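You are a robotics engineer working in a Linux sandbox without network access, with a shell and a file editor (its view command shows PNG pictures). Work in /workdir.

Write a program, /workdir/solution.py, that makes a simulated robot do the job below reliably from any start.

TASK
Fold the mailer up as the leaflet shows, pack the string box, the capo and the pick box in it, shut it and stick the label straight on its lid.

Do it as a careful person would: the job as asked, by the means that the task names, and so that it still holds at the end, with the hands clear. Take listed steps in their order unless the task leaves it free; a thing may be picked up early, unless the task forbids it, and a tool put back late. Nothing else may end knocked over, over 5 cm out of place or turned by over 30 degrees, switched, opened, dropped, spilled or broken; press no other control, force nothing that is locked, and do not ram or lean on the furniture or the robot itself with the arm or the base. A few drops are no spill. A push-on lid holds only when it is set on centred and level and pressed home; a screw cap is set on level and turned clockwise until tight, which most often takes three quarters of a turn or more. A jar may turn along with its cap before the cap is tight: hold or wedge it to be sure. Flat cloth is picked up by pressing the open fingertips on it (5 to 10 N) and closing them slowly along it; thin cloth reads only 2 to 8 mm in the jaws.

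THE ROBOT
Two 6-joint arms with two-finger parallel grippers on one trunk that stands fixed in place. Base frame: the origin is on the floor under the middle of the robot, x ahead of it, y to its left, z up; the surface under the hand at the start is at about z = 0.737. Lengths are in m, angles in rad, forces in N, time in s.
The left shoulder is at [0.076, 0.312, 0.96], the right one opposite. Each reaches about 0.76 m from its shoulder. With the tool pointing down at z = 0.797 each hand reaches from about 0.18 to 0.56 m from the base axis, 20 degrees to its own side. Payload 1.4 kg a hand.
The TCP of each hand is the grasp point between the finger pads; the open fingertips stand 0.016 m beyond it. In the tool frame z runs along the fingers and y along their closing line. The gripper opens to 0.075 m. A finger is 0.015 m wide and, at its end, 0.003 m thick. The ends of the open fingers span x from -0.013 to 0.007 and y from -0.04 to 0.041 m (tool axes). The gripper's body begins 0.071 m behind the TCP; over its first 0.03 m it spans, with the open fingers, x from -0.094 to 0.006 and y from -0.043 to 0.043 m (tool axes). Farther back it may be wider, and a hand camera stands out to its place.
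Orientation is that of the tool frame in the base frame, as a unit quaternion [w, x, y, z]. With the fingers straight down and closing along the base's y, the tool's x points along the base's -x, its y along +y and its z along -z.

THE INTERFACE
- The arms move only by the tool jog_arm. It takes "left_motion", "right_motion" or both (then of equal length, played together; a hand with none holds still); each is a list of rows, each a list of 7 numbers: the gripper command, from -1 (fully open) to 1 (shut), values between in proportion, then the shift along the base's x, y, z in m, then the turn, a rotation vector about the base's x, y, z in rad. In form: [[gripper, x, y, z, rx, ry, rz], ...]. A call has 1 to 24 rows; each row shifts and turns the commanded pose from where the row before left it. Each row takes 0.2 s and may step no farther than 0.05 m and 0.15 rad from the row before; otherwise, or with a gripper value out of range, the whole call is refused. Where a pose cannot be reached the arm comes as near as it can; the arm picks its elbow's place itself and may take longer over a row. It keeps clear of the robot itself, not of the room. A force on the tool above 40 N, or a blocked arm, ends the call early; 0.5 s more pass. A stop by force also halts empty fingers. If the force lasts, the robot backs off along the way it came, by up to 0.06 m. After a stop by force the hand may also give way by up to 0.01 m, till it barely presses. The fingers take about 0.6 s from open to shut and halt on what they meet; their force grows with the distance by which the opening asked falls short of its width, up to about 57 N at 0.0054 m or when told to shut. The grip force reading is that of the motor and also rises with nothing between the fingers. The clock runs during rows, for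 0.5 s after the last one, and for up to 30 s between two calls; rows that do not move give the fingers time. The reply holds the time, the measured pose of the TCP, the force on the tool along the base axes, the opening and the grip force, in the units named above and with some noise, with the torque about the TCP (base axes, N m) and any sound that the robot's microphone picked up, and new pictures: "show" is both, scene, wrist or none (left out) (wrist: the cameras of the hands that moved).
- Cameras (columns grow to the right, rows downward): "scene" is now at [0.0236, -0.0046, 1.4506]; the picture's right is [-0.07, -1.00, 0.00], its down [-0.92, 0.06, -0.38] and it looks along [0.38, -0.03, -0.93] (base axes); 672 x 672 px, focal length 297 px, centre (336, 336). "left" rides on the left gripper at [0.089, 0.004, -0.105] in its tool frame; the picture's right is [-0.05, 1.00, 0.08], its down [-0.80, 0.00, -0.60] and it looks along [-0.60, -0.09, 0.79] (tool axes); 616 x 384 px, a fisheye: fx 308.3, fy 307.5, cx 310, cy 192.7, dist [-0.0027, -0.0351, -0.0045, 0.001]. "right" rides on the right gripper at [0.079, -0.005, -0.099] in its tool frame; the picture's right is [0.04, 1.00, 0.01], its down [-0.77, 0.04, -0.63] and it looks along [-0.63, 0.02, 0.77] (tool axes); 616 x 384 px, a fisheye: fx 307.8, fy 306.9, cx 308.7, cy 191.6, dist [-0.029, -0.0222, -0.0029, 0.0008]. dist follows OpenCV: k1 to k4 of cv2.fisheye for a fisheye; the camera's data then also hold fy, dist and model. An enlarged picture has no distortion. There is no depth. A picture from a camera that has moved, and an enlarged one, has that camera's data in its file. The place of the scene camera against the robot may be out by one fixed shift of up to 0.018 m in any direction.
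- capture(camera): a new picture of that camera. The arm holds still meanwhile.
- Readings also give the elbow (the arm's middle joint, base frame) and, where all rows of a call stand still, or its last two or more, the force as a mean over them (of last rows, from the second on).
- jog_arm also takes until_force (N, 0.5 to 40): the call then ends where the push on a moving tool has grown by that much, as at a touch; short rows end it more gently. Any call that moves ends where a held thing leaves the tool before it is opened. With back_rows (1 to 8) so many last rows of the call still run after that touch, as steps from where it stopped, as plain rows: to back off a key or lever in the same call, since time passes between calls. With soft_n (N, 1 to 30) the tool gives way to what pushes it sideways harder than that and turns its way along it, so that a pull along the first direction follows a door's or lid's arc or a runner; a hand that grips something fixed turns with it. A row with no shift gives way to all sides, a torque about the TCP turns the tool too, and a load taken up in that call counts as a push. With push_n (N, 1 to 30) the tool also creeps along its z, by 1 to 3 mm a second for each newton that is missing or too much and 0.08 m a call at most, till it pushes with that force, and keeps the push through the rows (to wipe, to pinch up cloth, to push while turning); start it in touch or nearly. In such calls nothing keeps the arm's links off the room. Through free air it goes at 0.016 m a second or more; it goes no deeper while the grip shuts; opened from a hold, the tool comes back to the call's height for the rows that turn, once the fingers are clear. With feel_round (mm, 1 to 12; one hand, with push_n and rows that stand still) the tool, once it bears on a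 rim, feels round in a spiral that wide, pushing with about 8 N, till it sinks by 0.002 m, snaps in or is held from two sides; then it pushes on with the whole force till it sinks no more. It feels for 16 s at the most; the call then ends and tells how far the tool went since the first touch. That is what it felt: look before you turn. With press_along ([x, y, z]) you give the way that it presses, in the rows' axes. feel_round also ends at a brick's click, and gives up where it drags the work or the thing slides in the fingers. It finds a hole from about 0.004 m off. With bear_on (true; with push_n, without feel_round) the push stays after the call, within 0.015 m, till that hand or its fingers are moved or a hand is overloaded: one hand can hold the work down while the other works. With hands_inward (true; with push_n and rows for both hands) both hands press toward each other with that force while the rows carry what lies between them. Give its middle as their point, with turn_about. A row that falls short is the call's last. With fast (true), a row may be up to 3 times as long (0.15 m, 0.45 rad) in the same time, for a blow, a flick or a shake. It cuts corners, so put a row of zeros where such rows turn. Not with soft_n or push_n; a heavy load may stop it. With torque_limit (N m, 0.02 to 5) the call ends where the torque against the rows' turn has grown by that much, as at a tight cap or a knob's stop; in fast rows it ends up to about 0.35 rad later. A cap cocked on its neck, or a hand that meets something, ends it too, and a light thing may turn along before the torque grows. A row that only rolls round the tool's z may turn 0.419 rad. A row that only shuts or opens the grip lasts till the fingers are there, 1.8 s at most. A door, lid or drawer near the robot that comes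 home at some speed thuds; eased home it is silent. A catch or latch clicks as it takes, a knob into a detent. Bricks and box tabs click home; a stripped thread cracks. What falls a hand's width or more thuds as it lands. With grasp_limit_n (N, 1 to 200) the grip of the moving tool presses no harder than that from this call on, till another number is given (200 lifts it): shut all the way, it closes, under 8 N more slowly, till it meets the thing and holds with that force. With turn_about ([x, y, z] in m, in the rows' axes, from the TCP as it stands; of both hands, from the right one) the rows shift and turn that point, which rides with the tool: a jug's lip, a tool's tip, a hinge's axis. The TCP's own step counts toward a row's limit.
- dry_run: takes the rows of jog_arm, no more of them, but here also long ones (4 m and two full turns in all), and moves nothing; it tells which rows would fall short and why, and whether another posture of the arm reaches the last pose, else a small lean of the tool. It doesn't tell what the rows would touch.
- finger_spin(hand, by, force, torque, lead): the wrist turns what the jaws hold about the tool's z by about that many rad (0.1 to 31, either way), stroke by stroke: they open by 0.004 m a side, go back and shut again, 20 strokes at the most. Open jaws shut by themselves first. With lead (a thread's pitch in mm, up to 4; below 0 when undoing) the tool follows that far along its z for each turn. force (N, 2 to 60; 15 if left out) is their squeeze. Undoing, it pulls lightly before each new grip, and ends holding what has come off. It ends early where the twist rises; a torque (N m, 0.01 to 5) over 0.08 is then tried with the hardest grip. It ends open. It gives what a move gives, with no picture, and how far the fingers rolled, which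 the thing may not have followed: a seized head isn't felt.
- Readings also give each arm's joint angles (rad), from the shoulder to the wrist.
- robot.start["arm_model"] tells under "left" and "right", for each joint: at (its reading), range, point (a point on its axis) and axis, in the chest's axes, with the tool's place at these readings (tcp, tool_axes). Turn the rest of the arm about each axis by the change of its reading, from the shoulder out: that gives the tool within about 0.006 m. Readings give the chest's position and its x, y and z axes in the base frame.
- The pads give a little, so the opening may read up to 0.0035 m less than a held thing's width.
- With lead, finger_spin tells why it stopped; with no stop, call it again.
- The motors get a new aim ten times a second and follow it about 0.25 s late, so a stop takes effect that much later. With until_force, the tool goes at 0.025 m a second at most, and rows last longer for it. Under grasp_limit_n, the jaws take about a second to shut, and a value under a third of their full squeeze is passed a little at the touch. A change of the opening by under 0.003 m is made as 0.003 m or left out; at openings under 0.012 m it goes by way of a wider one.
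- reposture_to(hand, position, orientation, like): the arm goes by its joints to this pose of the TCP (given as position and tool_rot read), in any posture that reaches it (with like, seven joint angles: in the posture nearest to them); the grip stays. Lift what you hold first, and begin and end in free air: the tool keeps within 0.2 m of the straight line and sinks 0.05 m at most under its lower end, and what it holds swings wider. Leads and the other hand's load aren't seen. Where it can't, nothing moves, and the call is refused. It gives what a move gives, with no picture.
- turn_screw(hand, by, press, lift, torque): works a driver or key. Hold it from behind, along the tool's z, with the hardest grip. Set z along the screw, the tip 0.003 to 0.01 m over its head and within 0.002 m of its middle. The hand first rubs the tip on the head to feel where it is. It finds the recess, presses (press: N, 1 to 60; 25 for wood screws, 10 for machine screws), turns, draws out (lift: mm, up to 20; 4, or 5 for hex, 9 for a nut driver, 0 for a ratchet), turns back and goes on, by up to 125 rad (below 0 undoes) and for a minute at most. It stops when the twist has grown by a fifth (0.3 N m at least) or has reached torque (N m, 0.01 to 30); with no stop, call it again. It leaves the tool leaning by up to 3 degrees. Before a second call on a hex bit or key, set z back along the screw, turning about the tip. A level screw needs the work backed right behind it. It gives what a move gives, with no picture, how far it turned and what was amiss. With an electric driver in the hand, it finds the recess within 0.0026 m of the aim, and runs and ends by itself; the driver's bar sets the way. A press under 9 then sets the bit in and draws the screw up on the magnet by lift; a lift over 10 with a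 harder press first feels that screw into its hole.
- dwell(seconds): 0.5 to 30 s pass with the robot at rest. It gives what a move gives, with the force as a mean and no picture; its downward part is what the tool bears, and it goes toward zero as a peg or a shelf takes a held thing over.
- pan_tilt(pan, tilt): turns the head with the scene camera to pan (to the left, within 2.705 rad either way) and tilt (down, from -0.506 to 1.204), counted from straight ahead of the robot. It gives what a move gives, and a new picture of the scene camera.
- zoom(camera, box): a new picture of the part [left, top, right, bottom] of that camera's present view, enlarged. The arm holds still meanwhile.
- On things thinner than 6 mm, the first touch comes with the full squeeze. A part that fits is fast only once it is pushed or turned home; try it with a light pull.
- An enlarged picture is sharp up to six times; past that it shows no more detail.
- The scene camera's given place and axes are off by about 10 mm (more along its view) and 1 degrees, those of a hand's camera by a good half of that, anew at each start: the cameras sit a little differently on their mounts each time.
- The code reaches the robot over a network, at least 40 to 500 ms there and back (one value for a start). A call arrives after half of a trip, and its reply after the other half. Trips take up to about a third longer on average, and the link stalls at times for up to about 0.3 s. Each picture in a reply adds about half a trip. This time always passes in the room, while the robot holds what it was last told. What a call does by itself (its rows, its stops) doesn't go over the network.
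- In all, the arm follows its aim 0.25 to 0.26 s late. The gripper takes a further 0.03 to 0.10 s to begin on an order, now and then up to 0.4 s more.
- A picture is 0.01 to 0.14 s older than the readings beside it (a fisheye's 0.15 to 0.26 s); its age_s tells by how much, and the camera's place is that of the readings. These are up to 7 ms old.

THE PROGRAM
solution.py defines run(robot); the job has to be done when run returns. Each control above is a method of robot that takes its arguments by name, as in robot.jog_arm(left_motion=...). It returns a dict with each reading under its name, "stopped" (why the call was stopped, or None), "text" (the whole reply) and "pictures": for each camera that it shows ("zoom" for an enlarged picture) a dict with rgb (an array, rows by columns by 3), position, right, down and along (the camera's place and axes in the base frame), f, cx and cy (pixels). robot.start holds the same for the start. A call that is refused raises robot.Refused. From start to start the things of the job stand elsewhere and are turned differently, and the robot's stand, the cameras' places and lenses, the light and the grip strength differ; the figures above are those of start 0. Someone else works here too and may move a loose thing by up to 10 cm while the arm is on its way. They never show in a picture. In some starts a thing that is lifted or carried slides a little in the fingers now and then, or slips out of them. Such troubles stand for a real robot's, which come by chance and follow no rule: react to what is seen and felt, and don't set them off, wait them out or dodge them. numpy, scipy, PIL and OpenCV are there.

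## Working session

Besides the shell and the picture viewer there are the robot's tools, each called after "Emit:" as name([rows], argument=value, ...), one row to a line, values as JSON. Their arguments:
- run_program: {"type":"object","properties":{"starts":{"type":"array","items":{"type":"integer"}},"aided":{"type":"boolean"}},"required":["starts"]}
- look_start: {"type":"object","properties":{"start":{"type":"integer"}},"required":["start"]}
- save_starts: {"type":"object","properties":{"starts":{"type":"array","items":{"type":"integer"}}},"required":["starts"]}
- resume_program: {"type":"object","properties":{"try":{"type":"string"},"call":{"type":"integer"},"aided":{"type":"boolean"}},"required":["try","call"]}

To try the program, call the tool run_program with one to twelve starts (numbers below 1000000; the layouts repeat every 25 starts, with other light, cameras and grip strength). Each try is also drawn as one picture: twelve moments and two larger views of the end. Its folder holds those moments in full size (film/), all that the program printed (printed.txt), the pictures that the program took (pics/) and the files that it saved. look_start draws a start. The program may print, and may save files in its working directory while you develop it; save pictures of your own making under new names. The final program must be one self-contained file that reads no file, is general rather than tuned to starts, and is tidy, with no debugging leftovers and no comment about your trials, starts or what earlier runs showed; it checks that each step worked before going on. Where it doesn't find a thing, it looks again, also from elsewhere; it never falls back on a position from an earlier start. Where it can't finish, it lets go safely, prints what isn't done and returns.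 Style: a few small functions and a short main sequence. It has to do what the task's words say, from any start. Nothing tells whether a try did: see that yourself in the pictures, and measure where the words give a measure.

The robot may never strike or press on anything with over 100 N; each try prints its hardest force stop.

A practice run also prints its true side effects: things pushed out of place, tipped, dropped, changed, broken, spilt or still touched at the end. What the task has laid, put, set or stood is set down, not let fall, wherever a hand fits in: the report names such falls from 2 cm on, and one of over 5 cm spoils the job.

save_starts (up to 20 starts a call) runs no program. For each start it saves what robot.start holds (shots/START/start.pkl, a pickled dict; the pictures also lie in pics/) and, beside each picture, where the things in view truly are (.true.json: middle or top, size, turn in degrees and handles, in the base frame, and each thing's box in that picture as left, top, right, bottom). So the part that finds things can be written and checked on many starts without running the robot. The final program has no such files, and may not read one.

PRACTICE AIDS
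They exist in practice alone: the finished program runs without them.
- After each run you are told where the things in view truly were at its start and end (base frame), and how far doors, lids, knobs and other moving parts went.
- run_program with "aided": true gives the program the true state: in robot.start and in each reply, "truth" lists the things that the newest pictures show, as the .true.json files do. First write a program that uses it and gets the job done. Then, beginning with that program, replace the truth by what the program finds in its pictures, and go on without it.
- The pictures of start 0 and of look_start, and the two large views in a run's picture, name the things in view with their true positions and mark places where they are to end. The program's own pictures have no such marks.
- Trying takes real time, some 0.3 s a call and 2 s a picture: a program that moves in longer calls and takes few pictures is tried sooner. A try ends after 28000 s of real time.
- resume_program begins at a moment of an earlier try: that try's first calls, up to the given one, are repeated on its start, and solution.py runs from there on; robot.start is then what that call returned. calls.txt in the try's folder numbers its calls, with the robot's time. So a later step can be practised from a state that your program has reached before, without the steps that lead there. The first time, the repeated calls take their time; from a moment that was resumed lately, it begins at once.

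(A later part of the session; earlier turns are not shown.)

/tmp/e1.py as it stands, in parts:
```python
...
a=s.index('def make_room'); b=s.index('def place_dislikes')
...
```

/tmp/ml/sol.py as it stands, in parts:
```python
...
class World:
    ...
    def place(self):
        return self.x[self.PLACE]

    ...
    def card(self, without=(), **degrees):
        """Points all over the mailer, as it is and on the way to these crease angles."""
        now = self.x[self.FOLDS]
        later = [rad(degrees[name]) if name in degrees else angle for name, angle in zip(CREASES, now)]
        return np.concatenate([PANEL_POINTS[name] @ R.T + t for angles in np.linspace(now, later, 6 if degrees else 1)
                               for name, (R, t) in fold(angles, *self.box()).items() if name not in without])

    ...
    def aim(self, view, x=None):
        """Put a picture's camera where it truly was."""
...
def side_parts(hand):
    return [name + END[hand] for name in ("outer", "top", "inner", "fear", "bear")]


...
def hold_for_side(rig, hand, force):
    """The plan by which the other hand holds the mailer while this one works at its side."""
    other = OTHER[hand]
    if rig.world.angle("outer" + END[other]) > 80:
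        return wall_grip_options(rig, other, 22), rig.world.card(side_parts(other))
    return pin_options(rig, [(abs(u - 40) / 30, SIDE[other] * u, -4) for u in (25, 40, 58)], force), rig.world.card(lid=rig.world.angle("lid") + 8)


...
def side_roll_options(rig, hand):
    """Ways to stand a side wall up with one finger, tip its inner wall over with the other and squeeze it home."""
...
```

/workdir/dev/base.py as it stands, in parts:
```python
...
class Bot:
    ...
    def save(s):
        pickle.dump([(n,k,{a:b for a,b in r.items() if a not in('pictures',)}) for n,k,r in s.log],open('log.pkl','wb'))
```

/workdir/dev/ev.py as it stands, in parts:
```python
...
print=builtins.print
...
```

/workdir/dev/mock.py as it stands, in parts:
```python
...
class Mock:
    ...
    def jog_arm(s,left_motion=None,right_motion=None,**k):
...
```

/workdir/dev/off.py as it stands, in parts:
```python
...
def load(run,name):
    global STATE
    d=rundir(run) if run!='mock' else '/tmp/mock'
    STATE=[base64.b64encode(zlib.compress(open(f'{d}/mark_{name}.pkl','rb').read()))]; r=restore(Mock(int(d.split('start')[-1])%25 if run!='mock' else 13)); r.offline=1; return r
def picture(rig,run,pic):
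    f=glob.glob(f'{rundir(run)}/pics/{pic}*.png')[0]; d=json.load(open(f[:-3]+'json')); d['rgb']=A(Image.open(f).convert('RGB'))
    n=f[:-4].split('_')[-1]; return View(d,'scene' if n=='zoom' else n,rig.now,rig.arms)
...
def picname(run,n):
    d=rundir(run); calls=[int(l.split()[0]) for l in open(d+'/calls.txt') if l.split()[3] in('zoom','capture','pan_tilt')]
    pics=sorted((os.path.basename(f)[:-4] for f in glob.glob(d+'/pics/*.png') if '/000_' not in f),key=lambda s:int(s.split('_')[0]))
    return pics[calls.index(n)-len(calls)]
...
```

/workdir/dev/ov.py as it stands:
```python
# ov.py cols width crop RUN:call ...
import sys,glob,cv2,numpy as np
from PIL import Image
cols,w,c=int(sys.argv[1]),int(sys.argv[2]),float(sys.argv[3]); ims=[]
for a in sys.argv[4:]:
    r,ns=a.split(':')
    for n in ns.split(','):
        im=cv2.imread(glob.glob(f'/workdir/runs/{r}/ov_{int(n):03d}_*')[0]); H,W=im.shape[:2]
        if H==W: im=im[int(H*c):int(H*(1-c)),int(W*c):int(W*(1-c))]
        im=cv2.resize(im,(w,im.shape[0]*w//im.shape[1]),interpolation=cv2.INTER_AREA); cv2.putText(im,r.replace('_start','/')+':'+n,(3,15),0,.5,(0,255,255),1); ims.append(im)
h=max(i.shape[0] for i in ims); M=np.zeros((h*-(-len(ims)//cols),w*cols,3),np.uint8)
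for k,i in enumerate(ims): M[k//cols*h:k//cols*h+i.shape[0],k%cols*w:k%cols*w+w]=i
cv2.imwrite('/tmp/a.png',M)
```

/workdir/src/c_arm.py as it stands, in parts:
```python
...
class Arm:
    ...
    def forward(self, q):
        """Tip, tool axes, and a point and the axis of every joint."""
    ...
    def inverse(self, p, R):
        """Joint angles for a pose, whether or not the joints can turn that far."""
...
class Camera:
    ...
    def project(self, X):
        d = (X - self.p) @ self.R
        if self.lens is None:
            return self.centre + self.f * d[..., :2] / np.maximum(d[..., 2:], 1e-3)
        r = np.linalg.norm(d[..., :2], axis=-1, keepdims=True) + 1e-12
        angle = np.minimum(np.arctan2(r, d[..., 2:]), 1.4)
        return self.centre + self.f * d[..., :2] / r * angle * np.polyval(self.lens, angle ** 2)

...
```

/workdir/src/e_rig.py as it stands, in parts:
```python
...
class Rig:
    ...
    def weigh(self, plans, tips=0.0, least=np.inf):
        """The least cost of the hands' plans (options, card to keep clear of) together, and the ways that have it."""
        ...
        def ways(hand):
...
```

View /tmp/a.png

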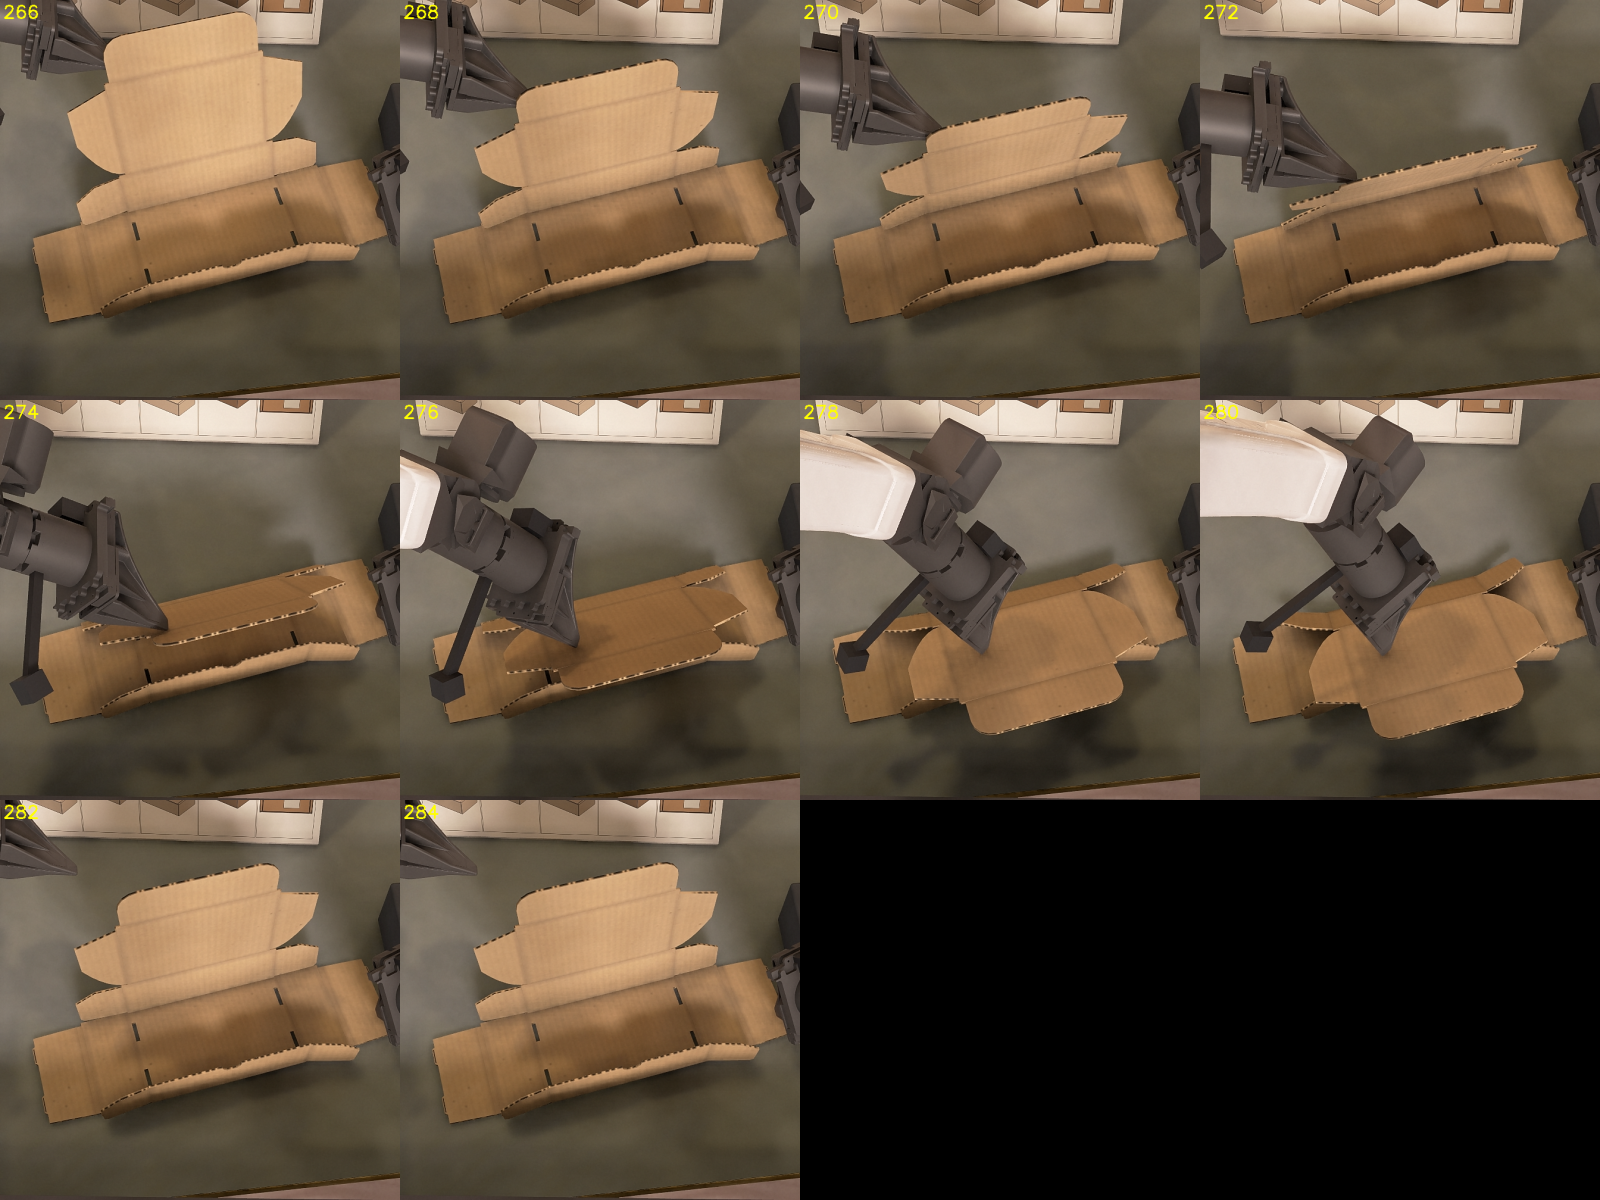

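```bash
cd /workdir; cat > solution.py <<'EOF'
import numpy as np
def run(robot):
    s=robot.start; p0=np.array(s['left_position']); q0=s['left_tool_rot']
    def say(t,r): print(t,((np.array(r['left_position'])-p0)*1000).round(1),r['left_tool_rot'],r['left_wrist_force'],(r['stopped'] or '')[:50])
    say('start',s)
    say('a',robot.jog_arm(left_motion=[[1,0.02,0,-.02,0,0,0]]*5)); say('b',robot.jog_arm(left_motion=[[1,-0.02,0,.02,0,0,0]]*5))
    say('down',robot.jog_arm(left_motion=[[1,0.03,-.07/2,-.015,0,0,0]]*7))
    r=robot.jog_arm(left_motion=[[1,0,0,-.012,0,0,0]]*24); say('stop',r)
    d=(p0-r['left_position'])/10
    r=robot.jog_arm(left_motion=[[1,0,0,d[2],0,0,0]]*10+[[1,d[0],d[1],0,0,0,0]]*10); say('back',r)
    print(robot.dry_run(left_motion=[[1,0,0,2,0,0,0]])['text'][:400])
    r=robot.reposture_to(hand='left',position=list(p0),orientation=q0,like=r['left_joint angles']); say('repost',r); print(r['text'][-200:])
    say('a',robot.jog_arm(left_motion=[[1,0.02,0,-.02,0,0,0]]*5)); say('b',robot.jog_arm(left_motion=[[1,-0.02,0,.02,0,0,0]]*5))
EOF
cat dev/ev.py evall; python3 dev/ov.py 4 400 0 109_start12:237,252,253,268 2>&1 | tail -1; ls runs/109_start12/ov_2[3-7]*
```

```text
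exec(open('/workdir/dev/off.py').read())
print=builtins.print
def drawn(rig,v,text=''):
    c=cv2.resize(rig.world.sketch(v),None,fx=2,fy=2); im=v.rgb.astype(float); a=c[...,1:].max(2)[...,None]/255*.55
    im=(im*(1-a)+a*np.where(c[...,1:2]>c[...,2:],[0,120,255],[0,255,0])).astype(np.uint8)
    uv,g=v.marks
    for q in uv[~g]: cv2.circle(im,(int(q[0]+.5),int(q[1]+.5)),1,(255,0,0),-1)
    im=np.ascontiguousarray(im[70:590] if v.name=='scene' else im); cv2.putText(im,text,(5,im.shape[0]-10),0,.8,(255,255,0),2); return im
if __name__=='__main__':
  ims=[]
  for arg in sys.argv[1:]:
    run,*ns=arg.split(','); rig=load('102_start3',0) if not glob.glob(rundir(run)+'/mark_*') else load(run,min(int(f.split('_')[-1][:-4]) for f in glob.glob(rundir(run)+'/mark_*'))); w=rig.world; est=None
    for r in records(run):
        if r['searches'] is None or ns and str(r['n']) not in ns: continue
        v=stage(rig,r); w.locked=r.get('locked') or {k:w.angle(k)+(k in FORE) for k in CREASES if r['stage'] and any(abs(w.angle(k)-a)<1e-3 for a in(88,90,84,96)) and not any(k in c for c in r['searches']) and (k in FORE or w.angle('outer'+k[-1] if k[-1] in'LR' else 'lid')>80) and not any('outer'+k[-1] in c for c in r['searches'])}
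        r['searches']=[{k:range(-30,121,3) if 'ear' in k and max(a)>100 else a for k,a in c.items()} for c in r['searches']]; t=time.time(); ok=w.find(v,*r['searches']); TRUTH['mailer']=r['box']
        names=[k for c in r['searches'] for k in c]
        print(run[4:],r['n'],'%.2f'%v.share,box_error(rig),'%.1fs'%(time.time()-t),' '.join(f"{'*'*(k in names)}{k}={a:.0f}~{w.angle(k):.0f}" for k,a in r['angles'].items() if abs(a-w.angle(k))>6 and k not in w.locked))
        if ns: ims.append(drawn(rig,v,str(r['n'])))
  if ims: sheet(ims,3 if len(ims)>4 else 2,560 if len(ims)>4 else 672)
#!/bin/sh
(python3 dev/ev.py 102_start0 102_start1 102_start2 102_start3 102_start16 > /tmp/e1.txt 2>&1 & python3 dev/ev.py 102_start9 102_start12 102_start13 103_start3 104_start3 105_start3 106_start3 > /tmp/e2.txt 2>&1; wait); cat /tmp/e1.txt /tmp/e2.txt > /tmp/e0.txt
sed 's/  */ /g; s/ [0-9.]*s / /; s/start//; s/err \[ *-\?[012] *-\?[012] *-\?[01]\]//' /tmp/e0.txt | awk '$3<0.62 || /~/ || /err/' | cut -c1-100 | awk '{printf "%s| ", $0} NR%3==0 {print ""}'
IndexError: list index out of range
runs/109_start12/ov_230_l.jpg
runs/109_start12/ov_238_s.jpg
runs/109_start12/ov_245_l.jpg
runs/109_start12/ov_253_s.jpg
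runs/109_start12/ov_254_s.jpg
runs/109_start12/ov_269_s.jpg
runs/109_start12/ov_270_s.jpg
runs/109_start12/ov_279_l.jpg
```

Emit:
run_program(starts=[0])

```text
start 0: the program crashed; ended at 13 s after 6 calls; force stops 1, the hardest at 44 N; side effects: none; picture: runs/116_start0/film.png
truly, at the start (base frame, m): mailer middle [0.401, -0.107, 0.739], turned -34.0 degrees; string box middle [0.373, 0.289, 0.752], turned -86.0 degrees; mailer inside top [0.403, -0.104, 0.74], turned -34.0 degrees; capo middle [0.459, 0.3, 0.753], turned -82.0 degrees; pick box middle [0.559, 0.306, 0.753], turned -177.0 degrees; label middle [0.484, -0.361, 0.812], turned -83.0 degrees; mailer left front ear middle [0.251, -0.112, 0.739], turned to -0.0 degrees (shut 90.0, open 0.0); mailer left outer wall middle [0.296, -0.037, 0.739], turned to 0.0 degrees (shut 90.0, open 0.0); mailer left wall top middle [0.27, -0.02, 0.739], turned to 0.0 degrees (shut 90.0, open 0.0); mailer left inner wall middle [0.245, -0.003, 0.739], turned to 0.0 degrees (shut 90.0, open 0.0); mailer front wall middle [0.352, -0.181, 0.739], turned to 0.0 degrees (shut 90.0, open 0.0); mailer left back ear middle [0.348, 0.034, 0.739], turned to 0.0 degrees (shut 90.0, open 0.0); mailer back wall middle [0.45, -0.033, 0.739], turned to -0.0 degrees (shut 90.0, open 0.0); mailer left lid wing middle [0.41, 0.101, 0.739], turned to 0.0 degrees (shut 90.0, open 0.0); mailer right front ear middle [0.454, -0.248, 0.739], turned to -0.0 degrees (shut 90.0, open 0.0); black player clock key middle [0.105, 0.75, 0.788], slid to -0.0 (shut 0.0, open 0.003)
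truly, at the end (base frame, m): mailer middle [0.401, -0.107, 0.739], turned -34.0 degrees; string box middle [0.373, 0.289, 0.752], turned -86.0 degrees; mailer inside top [0.403, -0.104, 0.74], turned -34.0 degrees; capo middle [0.459, 0.3, 0.753], turned -82.0 degrees; pick box middle [0.559, 0.306, 0.753], turned -177.0 degrees; label middle [0.484, -0.361, 0.812], turned -83.0 degrees; spares tray middle [0.459, 0.3, 0.742], turned -82.0 degrees; mailer left lid wing middle [0.41, 0.101, 0.739], turned to 0.0 degrees (shut 90.0, open 0.0); mailer tuck flap middle [0.545, 0.11, 0.739], turned to -0.0 degrees (shut 90.0, open 0.0); mailer left front ear middle [0.251, -0.112, 0.739], turned to -0.0 degrees (shut 90.0, open 0.0); mailer left outer wall middle [0.296, -0.037, 0.739], turned to 0.0 degrees (shut 90.0, open 0.0); mailer left wall top middle [0.27, -0.02, 0.739], turned to 0.0 degrees (shut 90.0, open 0.0); mailer lid middle [0.499, 0.04, 0.739], turned to 0.0 degrees (shut 90.0, open 0.0); mailer left inner wall middle [0.245, -0.003, 0.739], turned to 0.0 degrees (shut 90.0, open 0.0); mailer front wall middle [0.352, -0.181, 0.739], turned to 0.0 degrees (shut 90.0, open 0.0); mailer left back ear middle [0.348, 0.034, 0.739], turned to 0.0 degrees (shut 90.0, open 0.0)
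truly, parts that move: mailer left front ear turns from 90 (shut) to 0 (open) degrees: -0 at the start, -0 to -0 on the way, -0 at the end; mailer left outer wall turns from 90 (shut) to 0 (open) degrees: 0 at the start, 0 to 0 on the way, 0 at the end; mailer left wall top turns from 90 (shut) to 0 (open) degrees: 0 at the start, 0 to 0 on the way, 0 at the end; mailer left inner wall turns from 90 (shut) to 0 (open) degrees: 0 at the start, 0 to 0 on the way, 0 at the end; mailer front wall turns from 90 (shut) to 0 (open) degrees: 0 at the start, 0 to 0 on the way, 0 at the end; mailer left back ear turns from 90 (shut) to 0 (open) degrees: 0 at the start, 0 to 0 on the way, 0 at the end; mailer back wall turns from 90 (shut) to 0 (open) degrees: -0 at the start, -0 to -0 on the way, -0 at the end; mailer left lid wing turns from 90 (shut) to 0 (open) degrees: 0 at the start, 0 to 0 on the way, 0 at the end
start [0. 0. 0.] [0.001, -0.002, 1.0, 0.007] [-1.3, -0.6, -0.2] 
a [100.    1.2 -98.4] [0.003, -0.001, 1.0, 0.006] [-2.3, -1.2, -0.8] 
b [ 2.2 -0.7 -0.9] [0.002, -0.003, 1.0, 0.008] [1.0, 0.2, -0.5] 
down [ 209.  -245.2 -104.1] [0.0, -0.001, 1.0, 0.003] [-1.4, 0.5, 0.8] 
stop [ 193.9 -244.  -255.2] [-0.05, 0.001, 0.999, 0.01] [-3.1, 1.1, 5.2] stopped in row 22 (left hand): the force on the to
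back [ 208.8 -246.4  -70.2] [-0.022, 0.002, 1.0, 0.005] [2.6, -0.3, 1.0] 
Traceback (most recent call last):
  File "solution.py", line 11, in run
    print(robot.dry_run(left_motion=[[1,0,0,2,0,0,0]])['text'][:400])
          ~~~~~~~~~~~~~^^^^^^^^^^^^^^^^^^^^^^^^^^^^^^^
Refused: 2 is not a number from -1.5 to 1.5
```

```bash
cd /workdir; python3 - <<'EOF'
s=open('solution.py').read()
s=s.replace("[[1,0,0,d[2],0,0,0]]*10+[[1,d[0],d[1],0,0,0,0]]*10","[[1,0,0,d[2]/2,0,0,0]]*10+[[1,d[0],d[1],d[2]/2,0,0,0]]*10").replace("[[1,0,0,2,0,0,0]]","[[1,0,0,1,0,0,0]]")
open('solution.py','w').write(s)
EOF
python3 dev/ev.py 109_start12,238,253,254,269
```

```text
start12 238 0.63 err [-1  0  0] 1.0s 
start12 253 0.72 err [-1 -1  0] 1.0s 
start12 254 0.70 err [-1 -1  0] 0.5s 
start12 269 0.67 err [-1  0  0] 0.5s 
```

Emit:
run_program(starts=[0], aided=true)

```text
start 0: the program ran to its end; ended at 19 s after 9 calls; force stops 1, the hardest at 45 N; side effects: none; picture: runs/117_start0/film.png
truly, at the start (base frame, m): mailer middle [0.401, -0.107, 0.739], turned -34.0 degrees; string box middle [0.373, 0.289, 0.752], turned -86.0 degrees; mailer inside top [0.403, -0.104, 0.74], turned -34.0 degrees; capo middle [0.459, 0.3, 0.753], turned -82.0 degrees; pick box middle [0.559, 0.306, 0.753], turned -177.0 degrees; label middle [0.484, -0.361, 0.812], turned -83.0 degrees; mailer left front ear middle [0.251, -0.112, 0.739], turned to -0.0 degrees (shut 90.0, open 0.0); mailer left outer wall middle [0.296, -0.037, 0.739], turned to 0.0 degrees (shut 90.0, open 0.0); mailer left wall top middle [0.27, -0.02, 0.739], turned to 0.0 degrees (shut 90.0, open 0.0); mailer left inner wall middle [0.245, -0.003, 0.739], turned to 0.0 degrees (shut 90.0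, open 0.0); mailer front wall middle [0.352, -0.181, 0.739], turned to 0.0 degrees (shut 90.0, open 0.0); mailer left back ear middle [0.348, 0.034, 0.739], turned to 0.0 degrees (shut 90.0, open 0.0); mailer back wall middle [0.45, -0.033, 0.739], turned to -0.0 degrees (shut 90.0, open 0.0); mailer left lid wing middle [0.41, 0.101, 0.739], turned to 0.0 degrees (shut 90.0, open 0.0); mailer right front ear middle [0.454, -0.248, 0.739], turned to -0.0 degrees (shut 90.0, open 0.0); black player clock key middle [0.105, 0.75, 0.788], slid to -0.0 (shut 0.0, open 0.003)
truly, at the end (base frame, m): mailer middle [0.401, -0.107, 0.739], turned -34.0 degrees; string box middle [0.373, 0.289, 0.752], turned -86.0 degrees; mailer inside top [0.403, -0.104, 0.74], turned -34.0 degrees; capo middle [0.459, 0.3, 0.753], turned -82.0 degrees; pick box middle [0.559, 0.306, 0.753], turned -177.0 degrees; label middle [0.484, -0.361, 0.812], turned -83.0 degrees; mailer left front ear middle [0.251, -0.112, 0.739], turned to -0.0 degrees (shut 90.0, open 0.0); mailer left outer wall middle [0.296, -0.037, 0.739], turned to 0.0 degrees (shut 90.0, open 0.0); mailer left wall top middle [0.27, -0.02, 0.739], turned to 0.0 degrees (shut 90.0, open 0.0); mailer left inner wall middle [0.245, -0.003, 0.739], turned to 0.0 degrees (shut 90.0, open 0.0); mailer front wall middle [0.352, -0.181, 0.739], turned to 0.0 degrees (shut 90.0, open 0.0); mailer left back ear middle [0.348, 0.034, 0.739], turned to 0.0 degrees (shut 90.0, open 0.0); mailer back wall middle [0.45, -0.033, 0.739], turned to -0.0 degrees (shut 90.0, open 0.0); mailer left lid wing middle [0.41, 0.101, 0.739], turned to 0.0 degrees (shut 90.0, open 0.0); mailer right front ear middle [0.454, -0.248, 0.739], turned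 to -0.0 degrees (shut 90.0, open 0.0); black player clock key middle [0.105, 0.75, 0.788], slid to -0.0 (shut 0.0, open 0.003)
truly, parts that move: mailer left front ear turns from 90 (shut) to 0 (open) degrees: -0 at the start, -0 to -0 on the way, -0 at the end; mailer left outer wall turns from 90 (shut) to 0 (open) degrees: 0 at the start, 0 to 0 on the way, 0 at the end; mailer left wall top turns from 90 (shut) to 0 (open) degrees: 0 at the start, 0 to 0 on the way, 0 at the end; mailer left inner wall turns from 90 (shut) to 0 (open) degrees: 0 at the start, 0 to 0 on the way, 0 at the end; mailer front wall turns from 90 (shut) to 0 (open) degrees: 0 at the start, 0 to 0 on the way, 0 at the end; mailer left back ear turns from 90 (shut) to 0 (open) degrees: 0 at the start, 0 to 0 on the way, 0 at the end; mailer back wall turns from 90 (shut) to 0 (open) degrees: -0 at the start, -0 to -0 on the way, -0 at the end; mailer left lid wing turns from 90 (shut) to 0 (open) degrees: 0 at the start, 0 to 0 on the way, 0 at the end
start [0. 0. 0.] [0.001, -0.002, 1.0, 0.007] [-1.3, -0.6, -0.2] 
a [ 99.2   2.  -98.6] [0.0, -0.001, 1.0, 0.005] [-1.2, -0.8, -0.3] 
b [ 1.7 -1.1 -1.2] [-0.001, -0.003, 1.0, 0.005] [1.2, 0.4, 0.1] 
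down [ 209.1 -245.6 -104.4] [0.001, 0.0, 1.0, 0.002] [-2.9, 0.8, 0.5] 
stop [ 193.5 -244.4 -255.2] [-0.051, 0.001, 0.999, 0.01] [-1.3, 1.3, 3.7] stopped in row 22 (left hand): the force on the to
back [17.8 -3.  -8.8] [-0.02, -0.003, 1.0, 0.003] [-0.7, -0.2, -0.3] 
left hand would fall short: row 1 (row 1: joint 4 at its end (1 is at the shoulder); short by 0.982 m and 0.0 rad; no clear posture reaches the last pose from here)
repost [ 1.2  0.8 -0.1] [0.0, -0.003, 1.0, 0.011] [0.4, 1.2, 0.8] 
bow: [0.118, -0.2481, 1.2182]
chest position: [0.0001, 0.0, 0.9601]
chest axes: [[1.0, 0.0, 0.0], [0.0, 1.0, 0.0], [0.0, 0.0, 1.0]]
head pan, tilt: [-0.066, 1.182]
stops so far: 1, the hardest at 45 N
a [ 97.    0.5 -98.8] [-0.001, -0.002, 1.0, 0.006] [-1.5, -1.4, 0.1] 
b [-1.2  0.8 -1.9] [-0.003, -0.003, 1.0, 0.007] [0.7, 0.6, -0.5]
```

View /tmp/a.png

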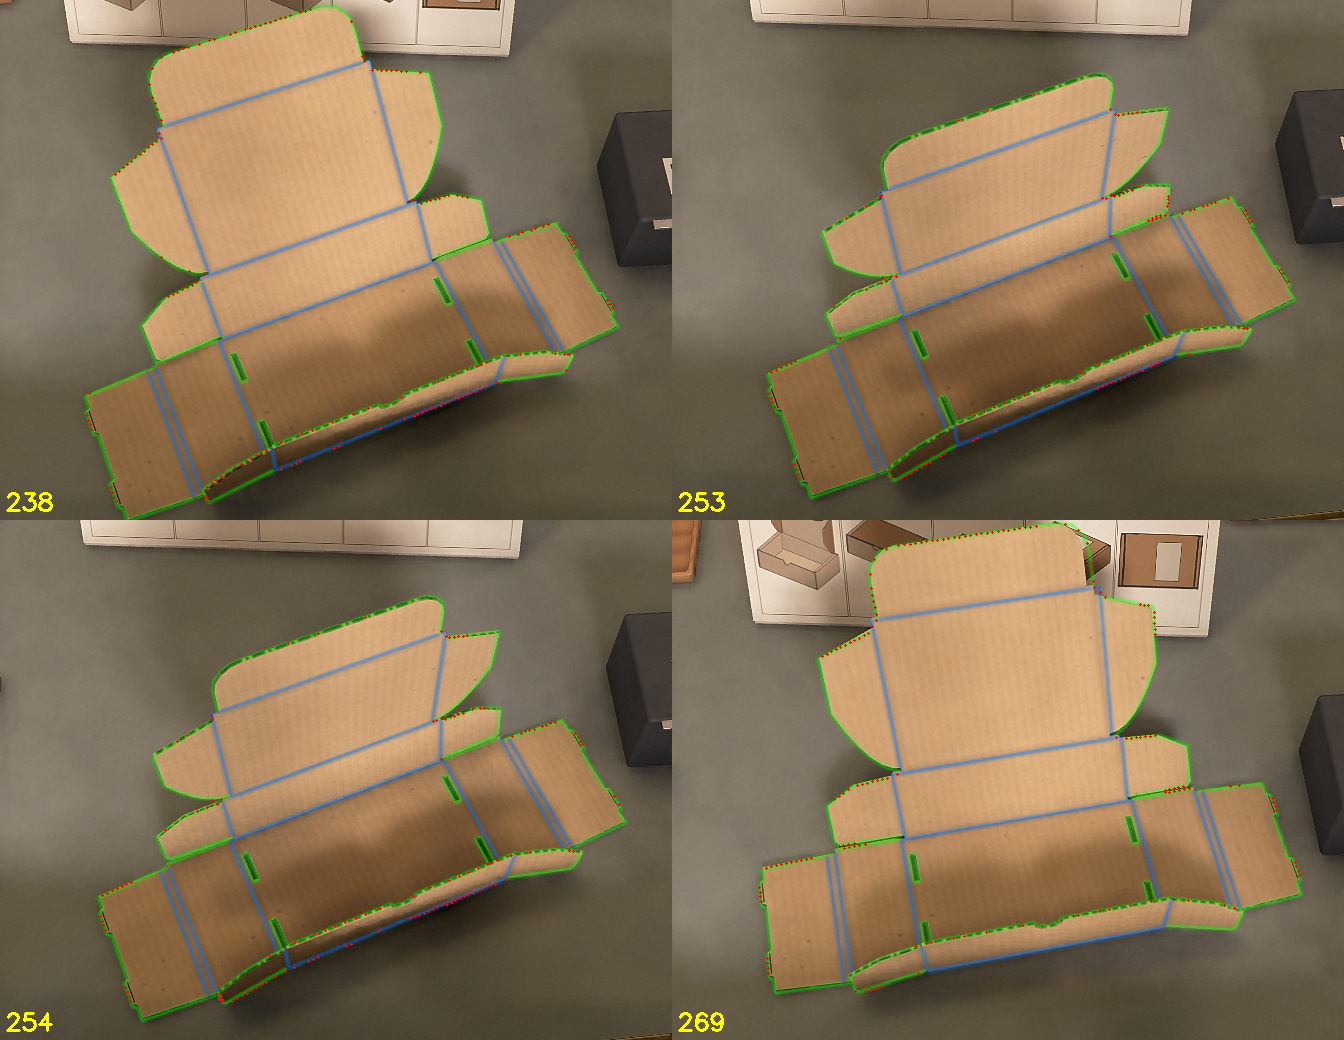

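```bash
cd /workdir; grep -v " why " runs/112_start7/trace.txt | cut -c1-130 | head -5; python3 dev/lg.py 112_start7 150 215 l fearL | grep -v settle | cut -c1-110 | head -24; ./tr 109_start7 100 175; ./tr 109_start16 380 440;  ./tr 109_start1 480 560
```

```text
142 - raising the front wall 0 t=219
142   plan 0 1s l[-134  -82   25] t6@166 c@-90 | r[ 20 -48  21] t15@-37 c@-127
226 raising the front wall: a flap does not come up from the table
228    done F15/16 (0.459 0.070 -83) err [ 0 -1  0] 
234   peek (0.459 0.070 -83) err [ 0 -1  0] 
150     fearL=0 box[-1 1 1 0 t0] 
151 take_hold  l[-142 -69 8] e[8 -13 17] F[0 0 0] g50  
155 prise  l[-140 -70 0] e[9 -12 7] F[-1 -1 8] g50 fearL=-0 box[-1 0 1 0 t0] 
165 prise  l[-140 -71 1] e[8 -11 1] F[-3 1 10] g50  
167 prise  l[-138 -70 1] e[11 -11 0] F[-7 1 13] g49  
169 prise  l[-125 -71 2] e[-1 -11 8] F[-3 0 0] g50 fearL=0 box[-1 0 1 0 t0] 
171 prise  l[-121 -77 11] e[7 -6 14] F[-1 0 -1] g50  
173 prise  l[-132 -76 1] e[1 -6 7] F[-1 0 7] g50 fearL=-0 box[-1 0 1 0 t0] 
183 prise  l[-132 -76 0] e[1 -6 1] F[0 1 11] g50  
185 prise  l[-130 -77 0] e[4 -5 1] F[-7 1 12] g50  
187 prise  l[-125 -76 2] e[-2 -6 8] F[-4 0 0] g50 fearL=0 box[-1 0 1 0 t0] 
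189 prise  l[-124 -76 11] e[10 -6 14] F[-2 2 -1] g50 fearL=10 box[-1 0 1 0 t0] 
191 prise  l[-133 -77 1] e[1 -5 6] F[-1 0 6] g50 fearL=-0 box[-1 0 1 0 t0] 
201 prise  l[-133 -77 0] e[1 -5 1] F[-1 0 11] g50  
203 prise  l[-131 -77 0] e[4 -5 1] F[-5 2 10] g50  
205 prise  l[-125 -77 1] e[-2 -5 9] F[-4 0 0] g50 fearL=0 box[-1 0 1 0 t0] 
207 prise  l[-125 -77 10] e[10 -5 15] F[-2 1 -1] g50 fearL=10 box[-1 0 1 0 t0] 
209 prise  l[-133 -78 1] e[2 -4 6] F[-1 0 4] g50 fearL=-0 box[-1 0 1 0 t0] 
137 front wall: a flap does not come up from the table
138 done F15/16 
142 - front wall 2
382 done F27/23 err [-1 4 0] back=84 bearL=90 front=88 innerL=99 outerL=90 topL=81
386 look (0.460 0.056 -90) fearL=90~80
386 - right side wall 0
386 plan 27 7s r[195 -8 25] t10@-53 c@-91 | l[-95 -50 73] t26@-90 c@-90
402 prised innerL=97 topL=84 topR=6
405 peak innerR=-2 topR=2
407 r at [159 -13 19] e [-5 5 7] F [ 0 -1 1] trim [0 0 0] gap 0.0
409 nopinch (0.459 0.055 -91) innerR=1 topR=7
409 right side wall: the fingers close on nothing
410 done F27/22 
414 - right side wall 1
414 plan 19 6s r[195 -8 25] t10@-53 c@-91 | l[-95 -45 76] t20@-90 c@-90
430 prised innerL=95 innerR=15 outerR=10 topL=86 topR=57
433 peak bearR=107 fearR=107 outerR=-0 topR=157
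437 peak bearR=92 fearR=91 innerR=-3 outerR=66 topR=38
438 done F27/9 innerR=1 outerR=35 topR=64
483 peak bearR=168 fearR=108 front=81
484 done F22/2 bearR=93 fearR=91 front=76
488 - left side wall 0
503 prised innerL=13 outerL=5 topL=68
506 peak bearL=101 fearL=101 innerL=9 outerL=-0 topL=158
510 peak bearL=95 fearL=93 innerL=-6 outerL=65 topL=42
511 done F8/24 innerL=-1 outerL=34 topL=67
515 - left side wall 1
515 plan 10 2s l[-125 -32 78] t28@-99 c@-87 | r[58 -4 21] t30@-74 c@-74
539 ! ['heard: click, click']
541 ! stopped in row 9 (left hand): the arm was blocked; the commanded pose is now the measured ['the left forearm leant on something, up to 23 N']
541 left side wall: an arm was stopped on its way
542 done F33/26 err [-5 4 0] back=88 bearL=90 fearL=90 front=88 innerL=97 outerL=90 topL=82
557 look (0.371 -0.039 -79) err [-74 -31 26] 
557 ERROR FAILED left side wall: Trouble('the mailer is not to be made out') [('fold_side', 1727), ('persist', 1411), ('stands', 1725), ('look', 1140)]
557 END FAILED left side wall: Trouble('the mailer is not to be made out') t=1088 real 1594 cpu 219
```

```bash
cd /workdir; grep "^51[5-9]\|^5[2-4]" runs/109_start1/trace.txt | cut -c1-200 | head; python3 dev/ev.py 109_start1,546; python3 - <<'EOF'
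exec(open('/workdir/dev/off.py').read())
print=builtins.print
rig=load('109_start1',515); w=rig.world
opts=list(side_roll_options(rig,LEFT)); c,ways=rig.weigh({LEFT:(opts,w.card(side_parts(LEFT))),RIGHT:hold_for_side(rig,LEFT,18)})
print(c,w.place())
for P in ways[LEFT].leave:
    q=rig.arms[LEFT].inverse(P.p,P.R); print(q.round(2).tolist(),(rig.arms[LEFT].forward(q)[2][2:]*1000).round().astype(int).tolist())
P=ways[RIGHT][-1]; q=rig.arms[RIGHT].inverse(P.p,P.R); print((rig.arms[RIGHT].forward(q)[2][2:]*1000).round().astype(int).tolist())
EOF
```

```text
515    see scene 0.68 n 407 [ 0.4  0.1 -0.2] err [0 0 0]
515   look (0.437 -0.004 -106) err [0 0 0] 
515 - folding the left side wall 1 t=1005
515   plan 10 2s l[-125  -32   78] t28@-99 c@-87 | r[58 -4 21] t30@-74 c@-74
539   !  ['heard: click, click']
541   ! stopped in row 9 (left hand): the arm was blocked; the commanded pose is now the measured  ['the left forearm leant on something, up to 23 N']
541 folding the left side wall: an arm was stopped on its way
542    done F33/26 (0.439 -0.001 -107) err [-5  4  0] back=88 bearL=90 fearL=90 front=88 innerL=97 outerL=90 topL=82
546    see scene 0.21 n 426 [0. 0. 0.] err [-24   6   1]
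549    see scene 0.11 n 425 [0. 0. 0.] err [-64 -22  22]
start1 546 0.21 err [-24   6   1] 2.7s wingR=0~-7
12.631938907354956 [ 0.4 -0.  -1.9]
[0.52, 0.65, 1.94, 0.08, 1.68, 0.21] [[215, 211, 1171], [371, 120, 994], [451, 75, 959], [417, 99, 897]]
[0.52, 0.57, 1.92, 0.17, 1.68, 0.21] [[202, 219, 1182], [372, 122, 1022], [452, 77, 987], [417, 101, 925]]
[0.51, 0.48, 1.88, 0.3, 1.67, 0.19] [[185, 231, 1194], [373, 127, 1062], [454, 82, 1027], [419, 106, 965]]
[0.51, 0.4, 1.78, 0.48, 1.67, 0.19] [[167, 241, 1203], [373, 127, 1112], [454, 82, 1077], [419, 106, 1015]]
[[201, -187, 1169], [338, -77, 988], [408, -21, 947], [379, -58, 890]]
```

View /tmp/a.png

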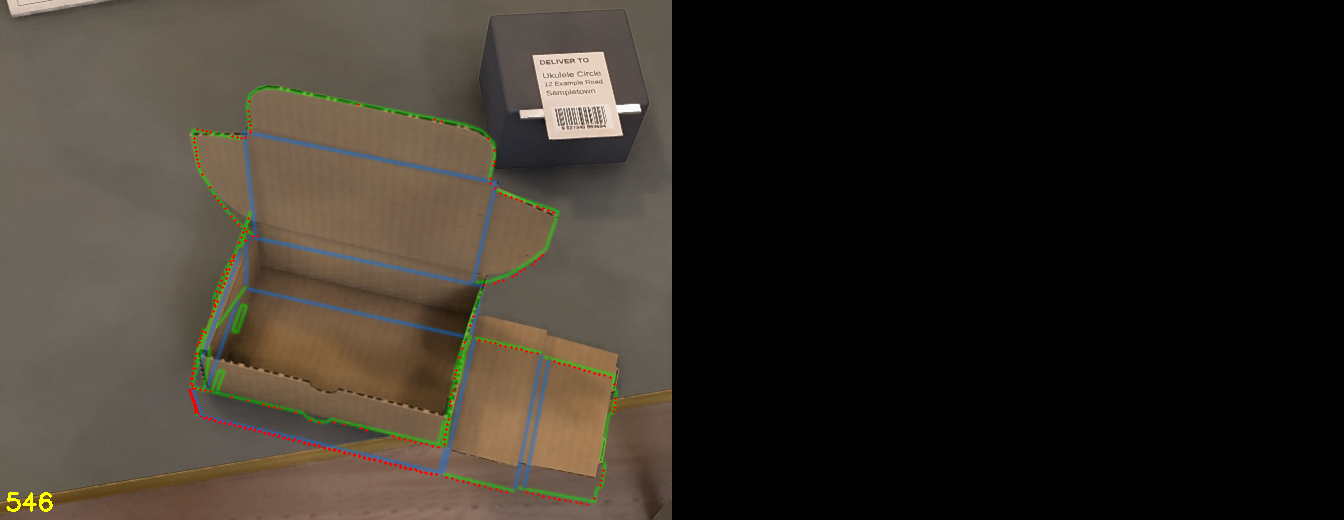

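```bash
cd /workdir; ls runs | head -3; d=runs/$(ls runs | head -1); ls $d/pics | head -20 | tr '\n' ' '; python3 m.py $(ls runs | head -1) 300 5 '0*zoom'
```

```text
002_start1
004_start0
005_start0
000_scene.png Traceback (most recent call last):
    fh = fp.fileno()
         ^^^^^^^^^
AttributeError: '_idat' object has no attribute 'fileno'

During handling of the above exception, another exception occurred:

Traceback (most recent call last):
  File "/workdir/m.py", line 22, in <module>
    M.save('/tmp/a.png'); print(d,len(fs),M.size)
    ~~~~~~^^^^^^^^^^^^^^
ValueError: cannot write empty image
```

View /tmp/a.png

```bash
cd /workdir; python3 - <<'EOF'
exec(open('/workdir/dev/off.py').read())
rig=load('109_start12',80); L=rig.obstacles['leaflet']
for n in range(70,80):
    try: v=rig.world.aim(picture(rig,'109_start12',picname('109_start12',n)))
    except Exception as e: continue
    last=v
c=L.middle-L.axes[:,0]*.5
g=c+np.stack(np.meshgrid(np.arange(.25,-.01,-.0005),np.arange(.22,-.22,-.0005),0,indexing='ij'),-1)[:,:,0]@L.axes.T
uv=last.project(g).astype(np.float32); Image.fromarray(cv2.remap(last.rgb,uv[...,0],uv[...,1],cv2.INTER_CUBIC)).save('/tmp/a.png')
EOF
```

```text
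Traceback (most recent call last):
  File "<stdin>", line 2, in <module>
  File "<string>", line 11, in load
FileNotFoundError: [Errno 2] No such file or directory: 'runs/109_start12/mark_80.pkl'
```

View /tmp/a.png

```bash
cd /workdir; for r in 002_start1 004_start0 005_start0 006_start0 007_start0; do echo $r $(ls runs/$r/pics 2>/dev/null | grep zoom | head -8 | tr '\n' ' '); done; ls -d runs/00*; python3 m.py 004_start0 480 3 '00[0-6]*zoom' 2>/dev/null
```

```text
002_start1
004_start0 003_zoom.png 008_zoom.png
005_start0
006_start0
007_start0
runs/002_start1
runs/004_start0
runs/005_start0
runs/006_start1
runs/006_start10
runs/006_start11
runs/006_start12
runs/006_start2
runs/006_start3
runs/006_start4
runs/006_start5
runs/006_start6
runs/006_start7
runs/006_start8
runs/006_start9
runs/007_start7
runs/008_start7
runs/009_start12
runs/009_start17
runs/009_start7
runs/004_start0 1 (480, 480)
```

```bash
cd /workdir; python3 - <<'EOF'
exec(open('/workdir/dev/off.py').read())
rig=load('109_start1',80); L=rig.obstacles['leaflet']
v=rig.world.aim(picture(rig,'109_start1',picname('109_start1',79)))
c=L.middle-L.axes[:,0]*.5
g=c+np.stack(np.meshgrid(np.arange(.27,-.01,-.0006),np.arange(.22,-.22,-.0006),0,indexing='ij'),-1)[:,:,0]@L.axes.T
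uv=v.project(g).astype(np.float32); Image.fromarray(cv2.remap(v.rgb,uv[...,0],uv[...,1],cv2.INTER_CUBIC)).save('/tmp/a.png')
EOF
ls old | head -20; ls /tmp/*leaf* 2>/dev/null
```

```text
cal1.py
cal2.py
cal3.py
cal4.py
dbg_old.py
e1.py
e2.py
e3.py
old_lid.py
x1.py
x10.py
x11.py
x12.py
x13.py
x14.py
x15.py
x16.py
x17.py
x18.py
x19.py
```

View /tmp/a.png

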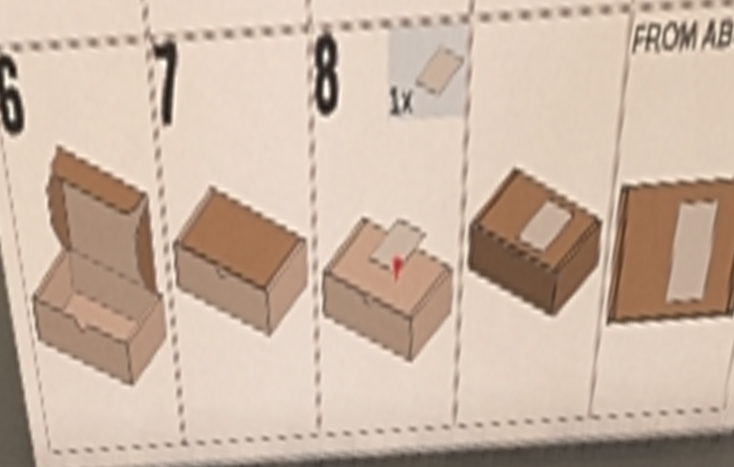

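```bash
cd /workdir; python3 m.py 004_start0 672 2 '003*zoom' 2>/dev/null
```

```text
runs/004_start0 1 (672, 672)
```

View /tmp/a.png

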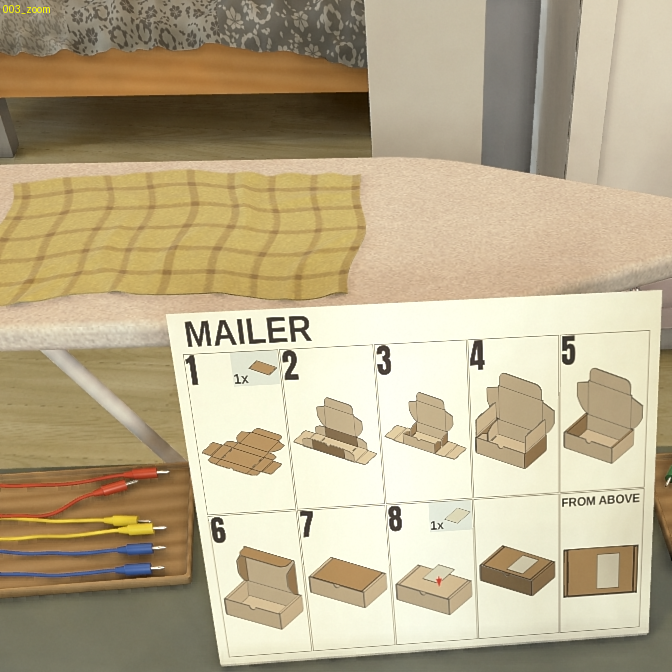

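```bash
cd /workdir; ls runs/109_start1/film; grep -n "^ *5\(39\|40\|41\) " runs/109_start1/calls.txt | cut -c1-250; python3 m.py 109_start1 520 3 'film/1[01]*' '000_scene'
```

```text
00_0s.png
01_40s.png
02_80s.png
03_115s.png
04_169s.png
05_237s.png
06_372s.png
07_512s.png
08_666s.png
09_782s.png
10_942s.png
11_1088s.png
539:539 1047.5 s jog_arm
540:540 1049.4 s jog_arm
541:541 1052.3 s jog_arm
runs/109_start1 3 (1560, 520)
```

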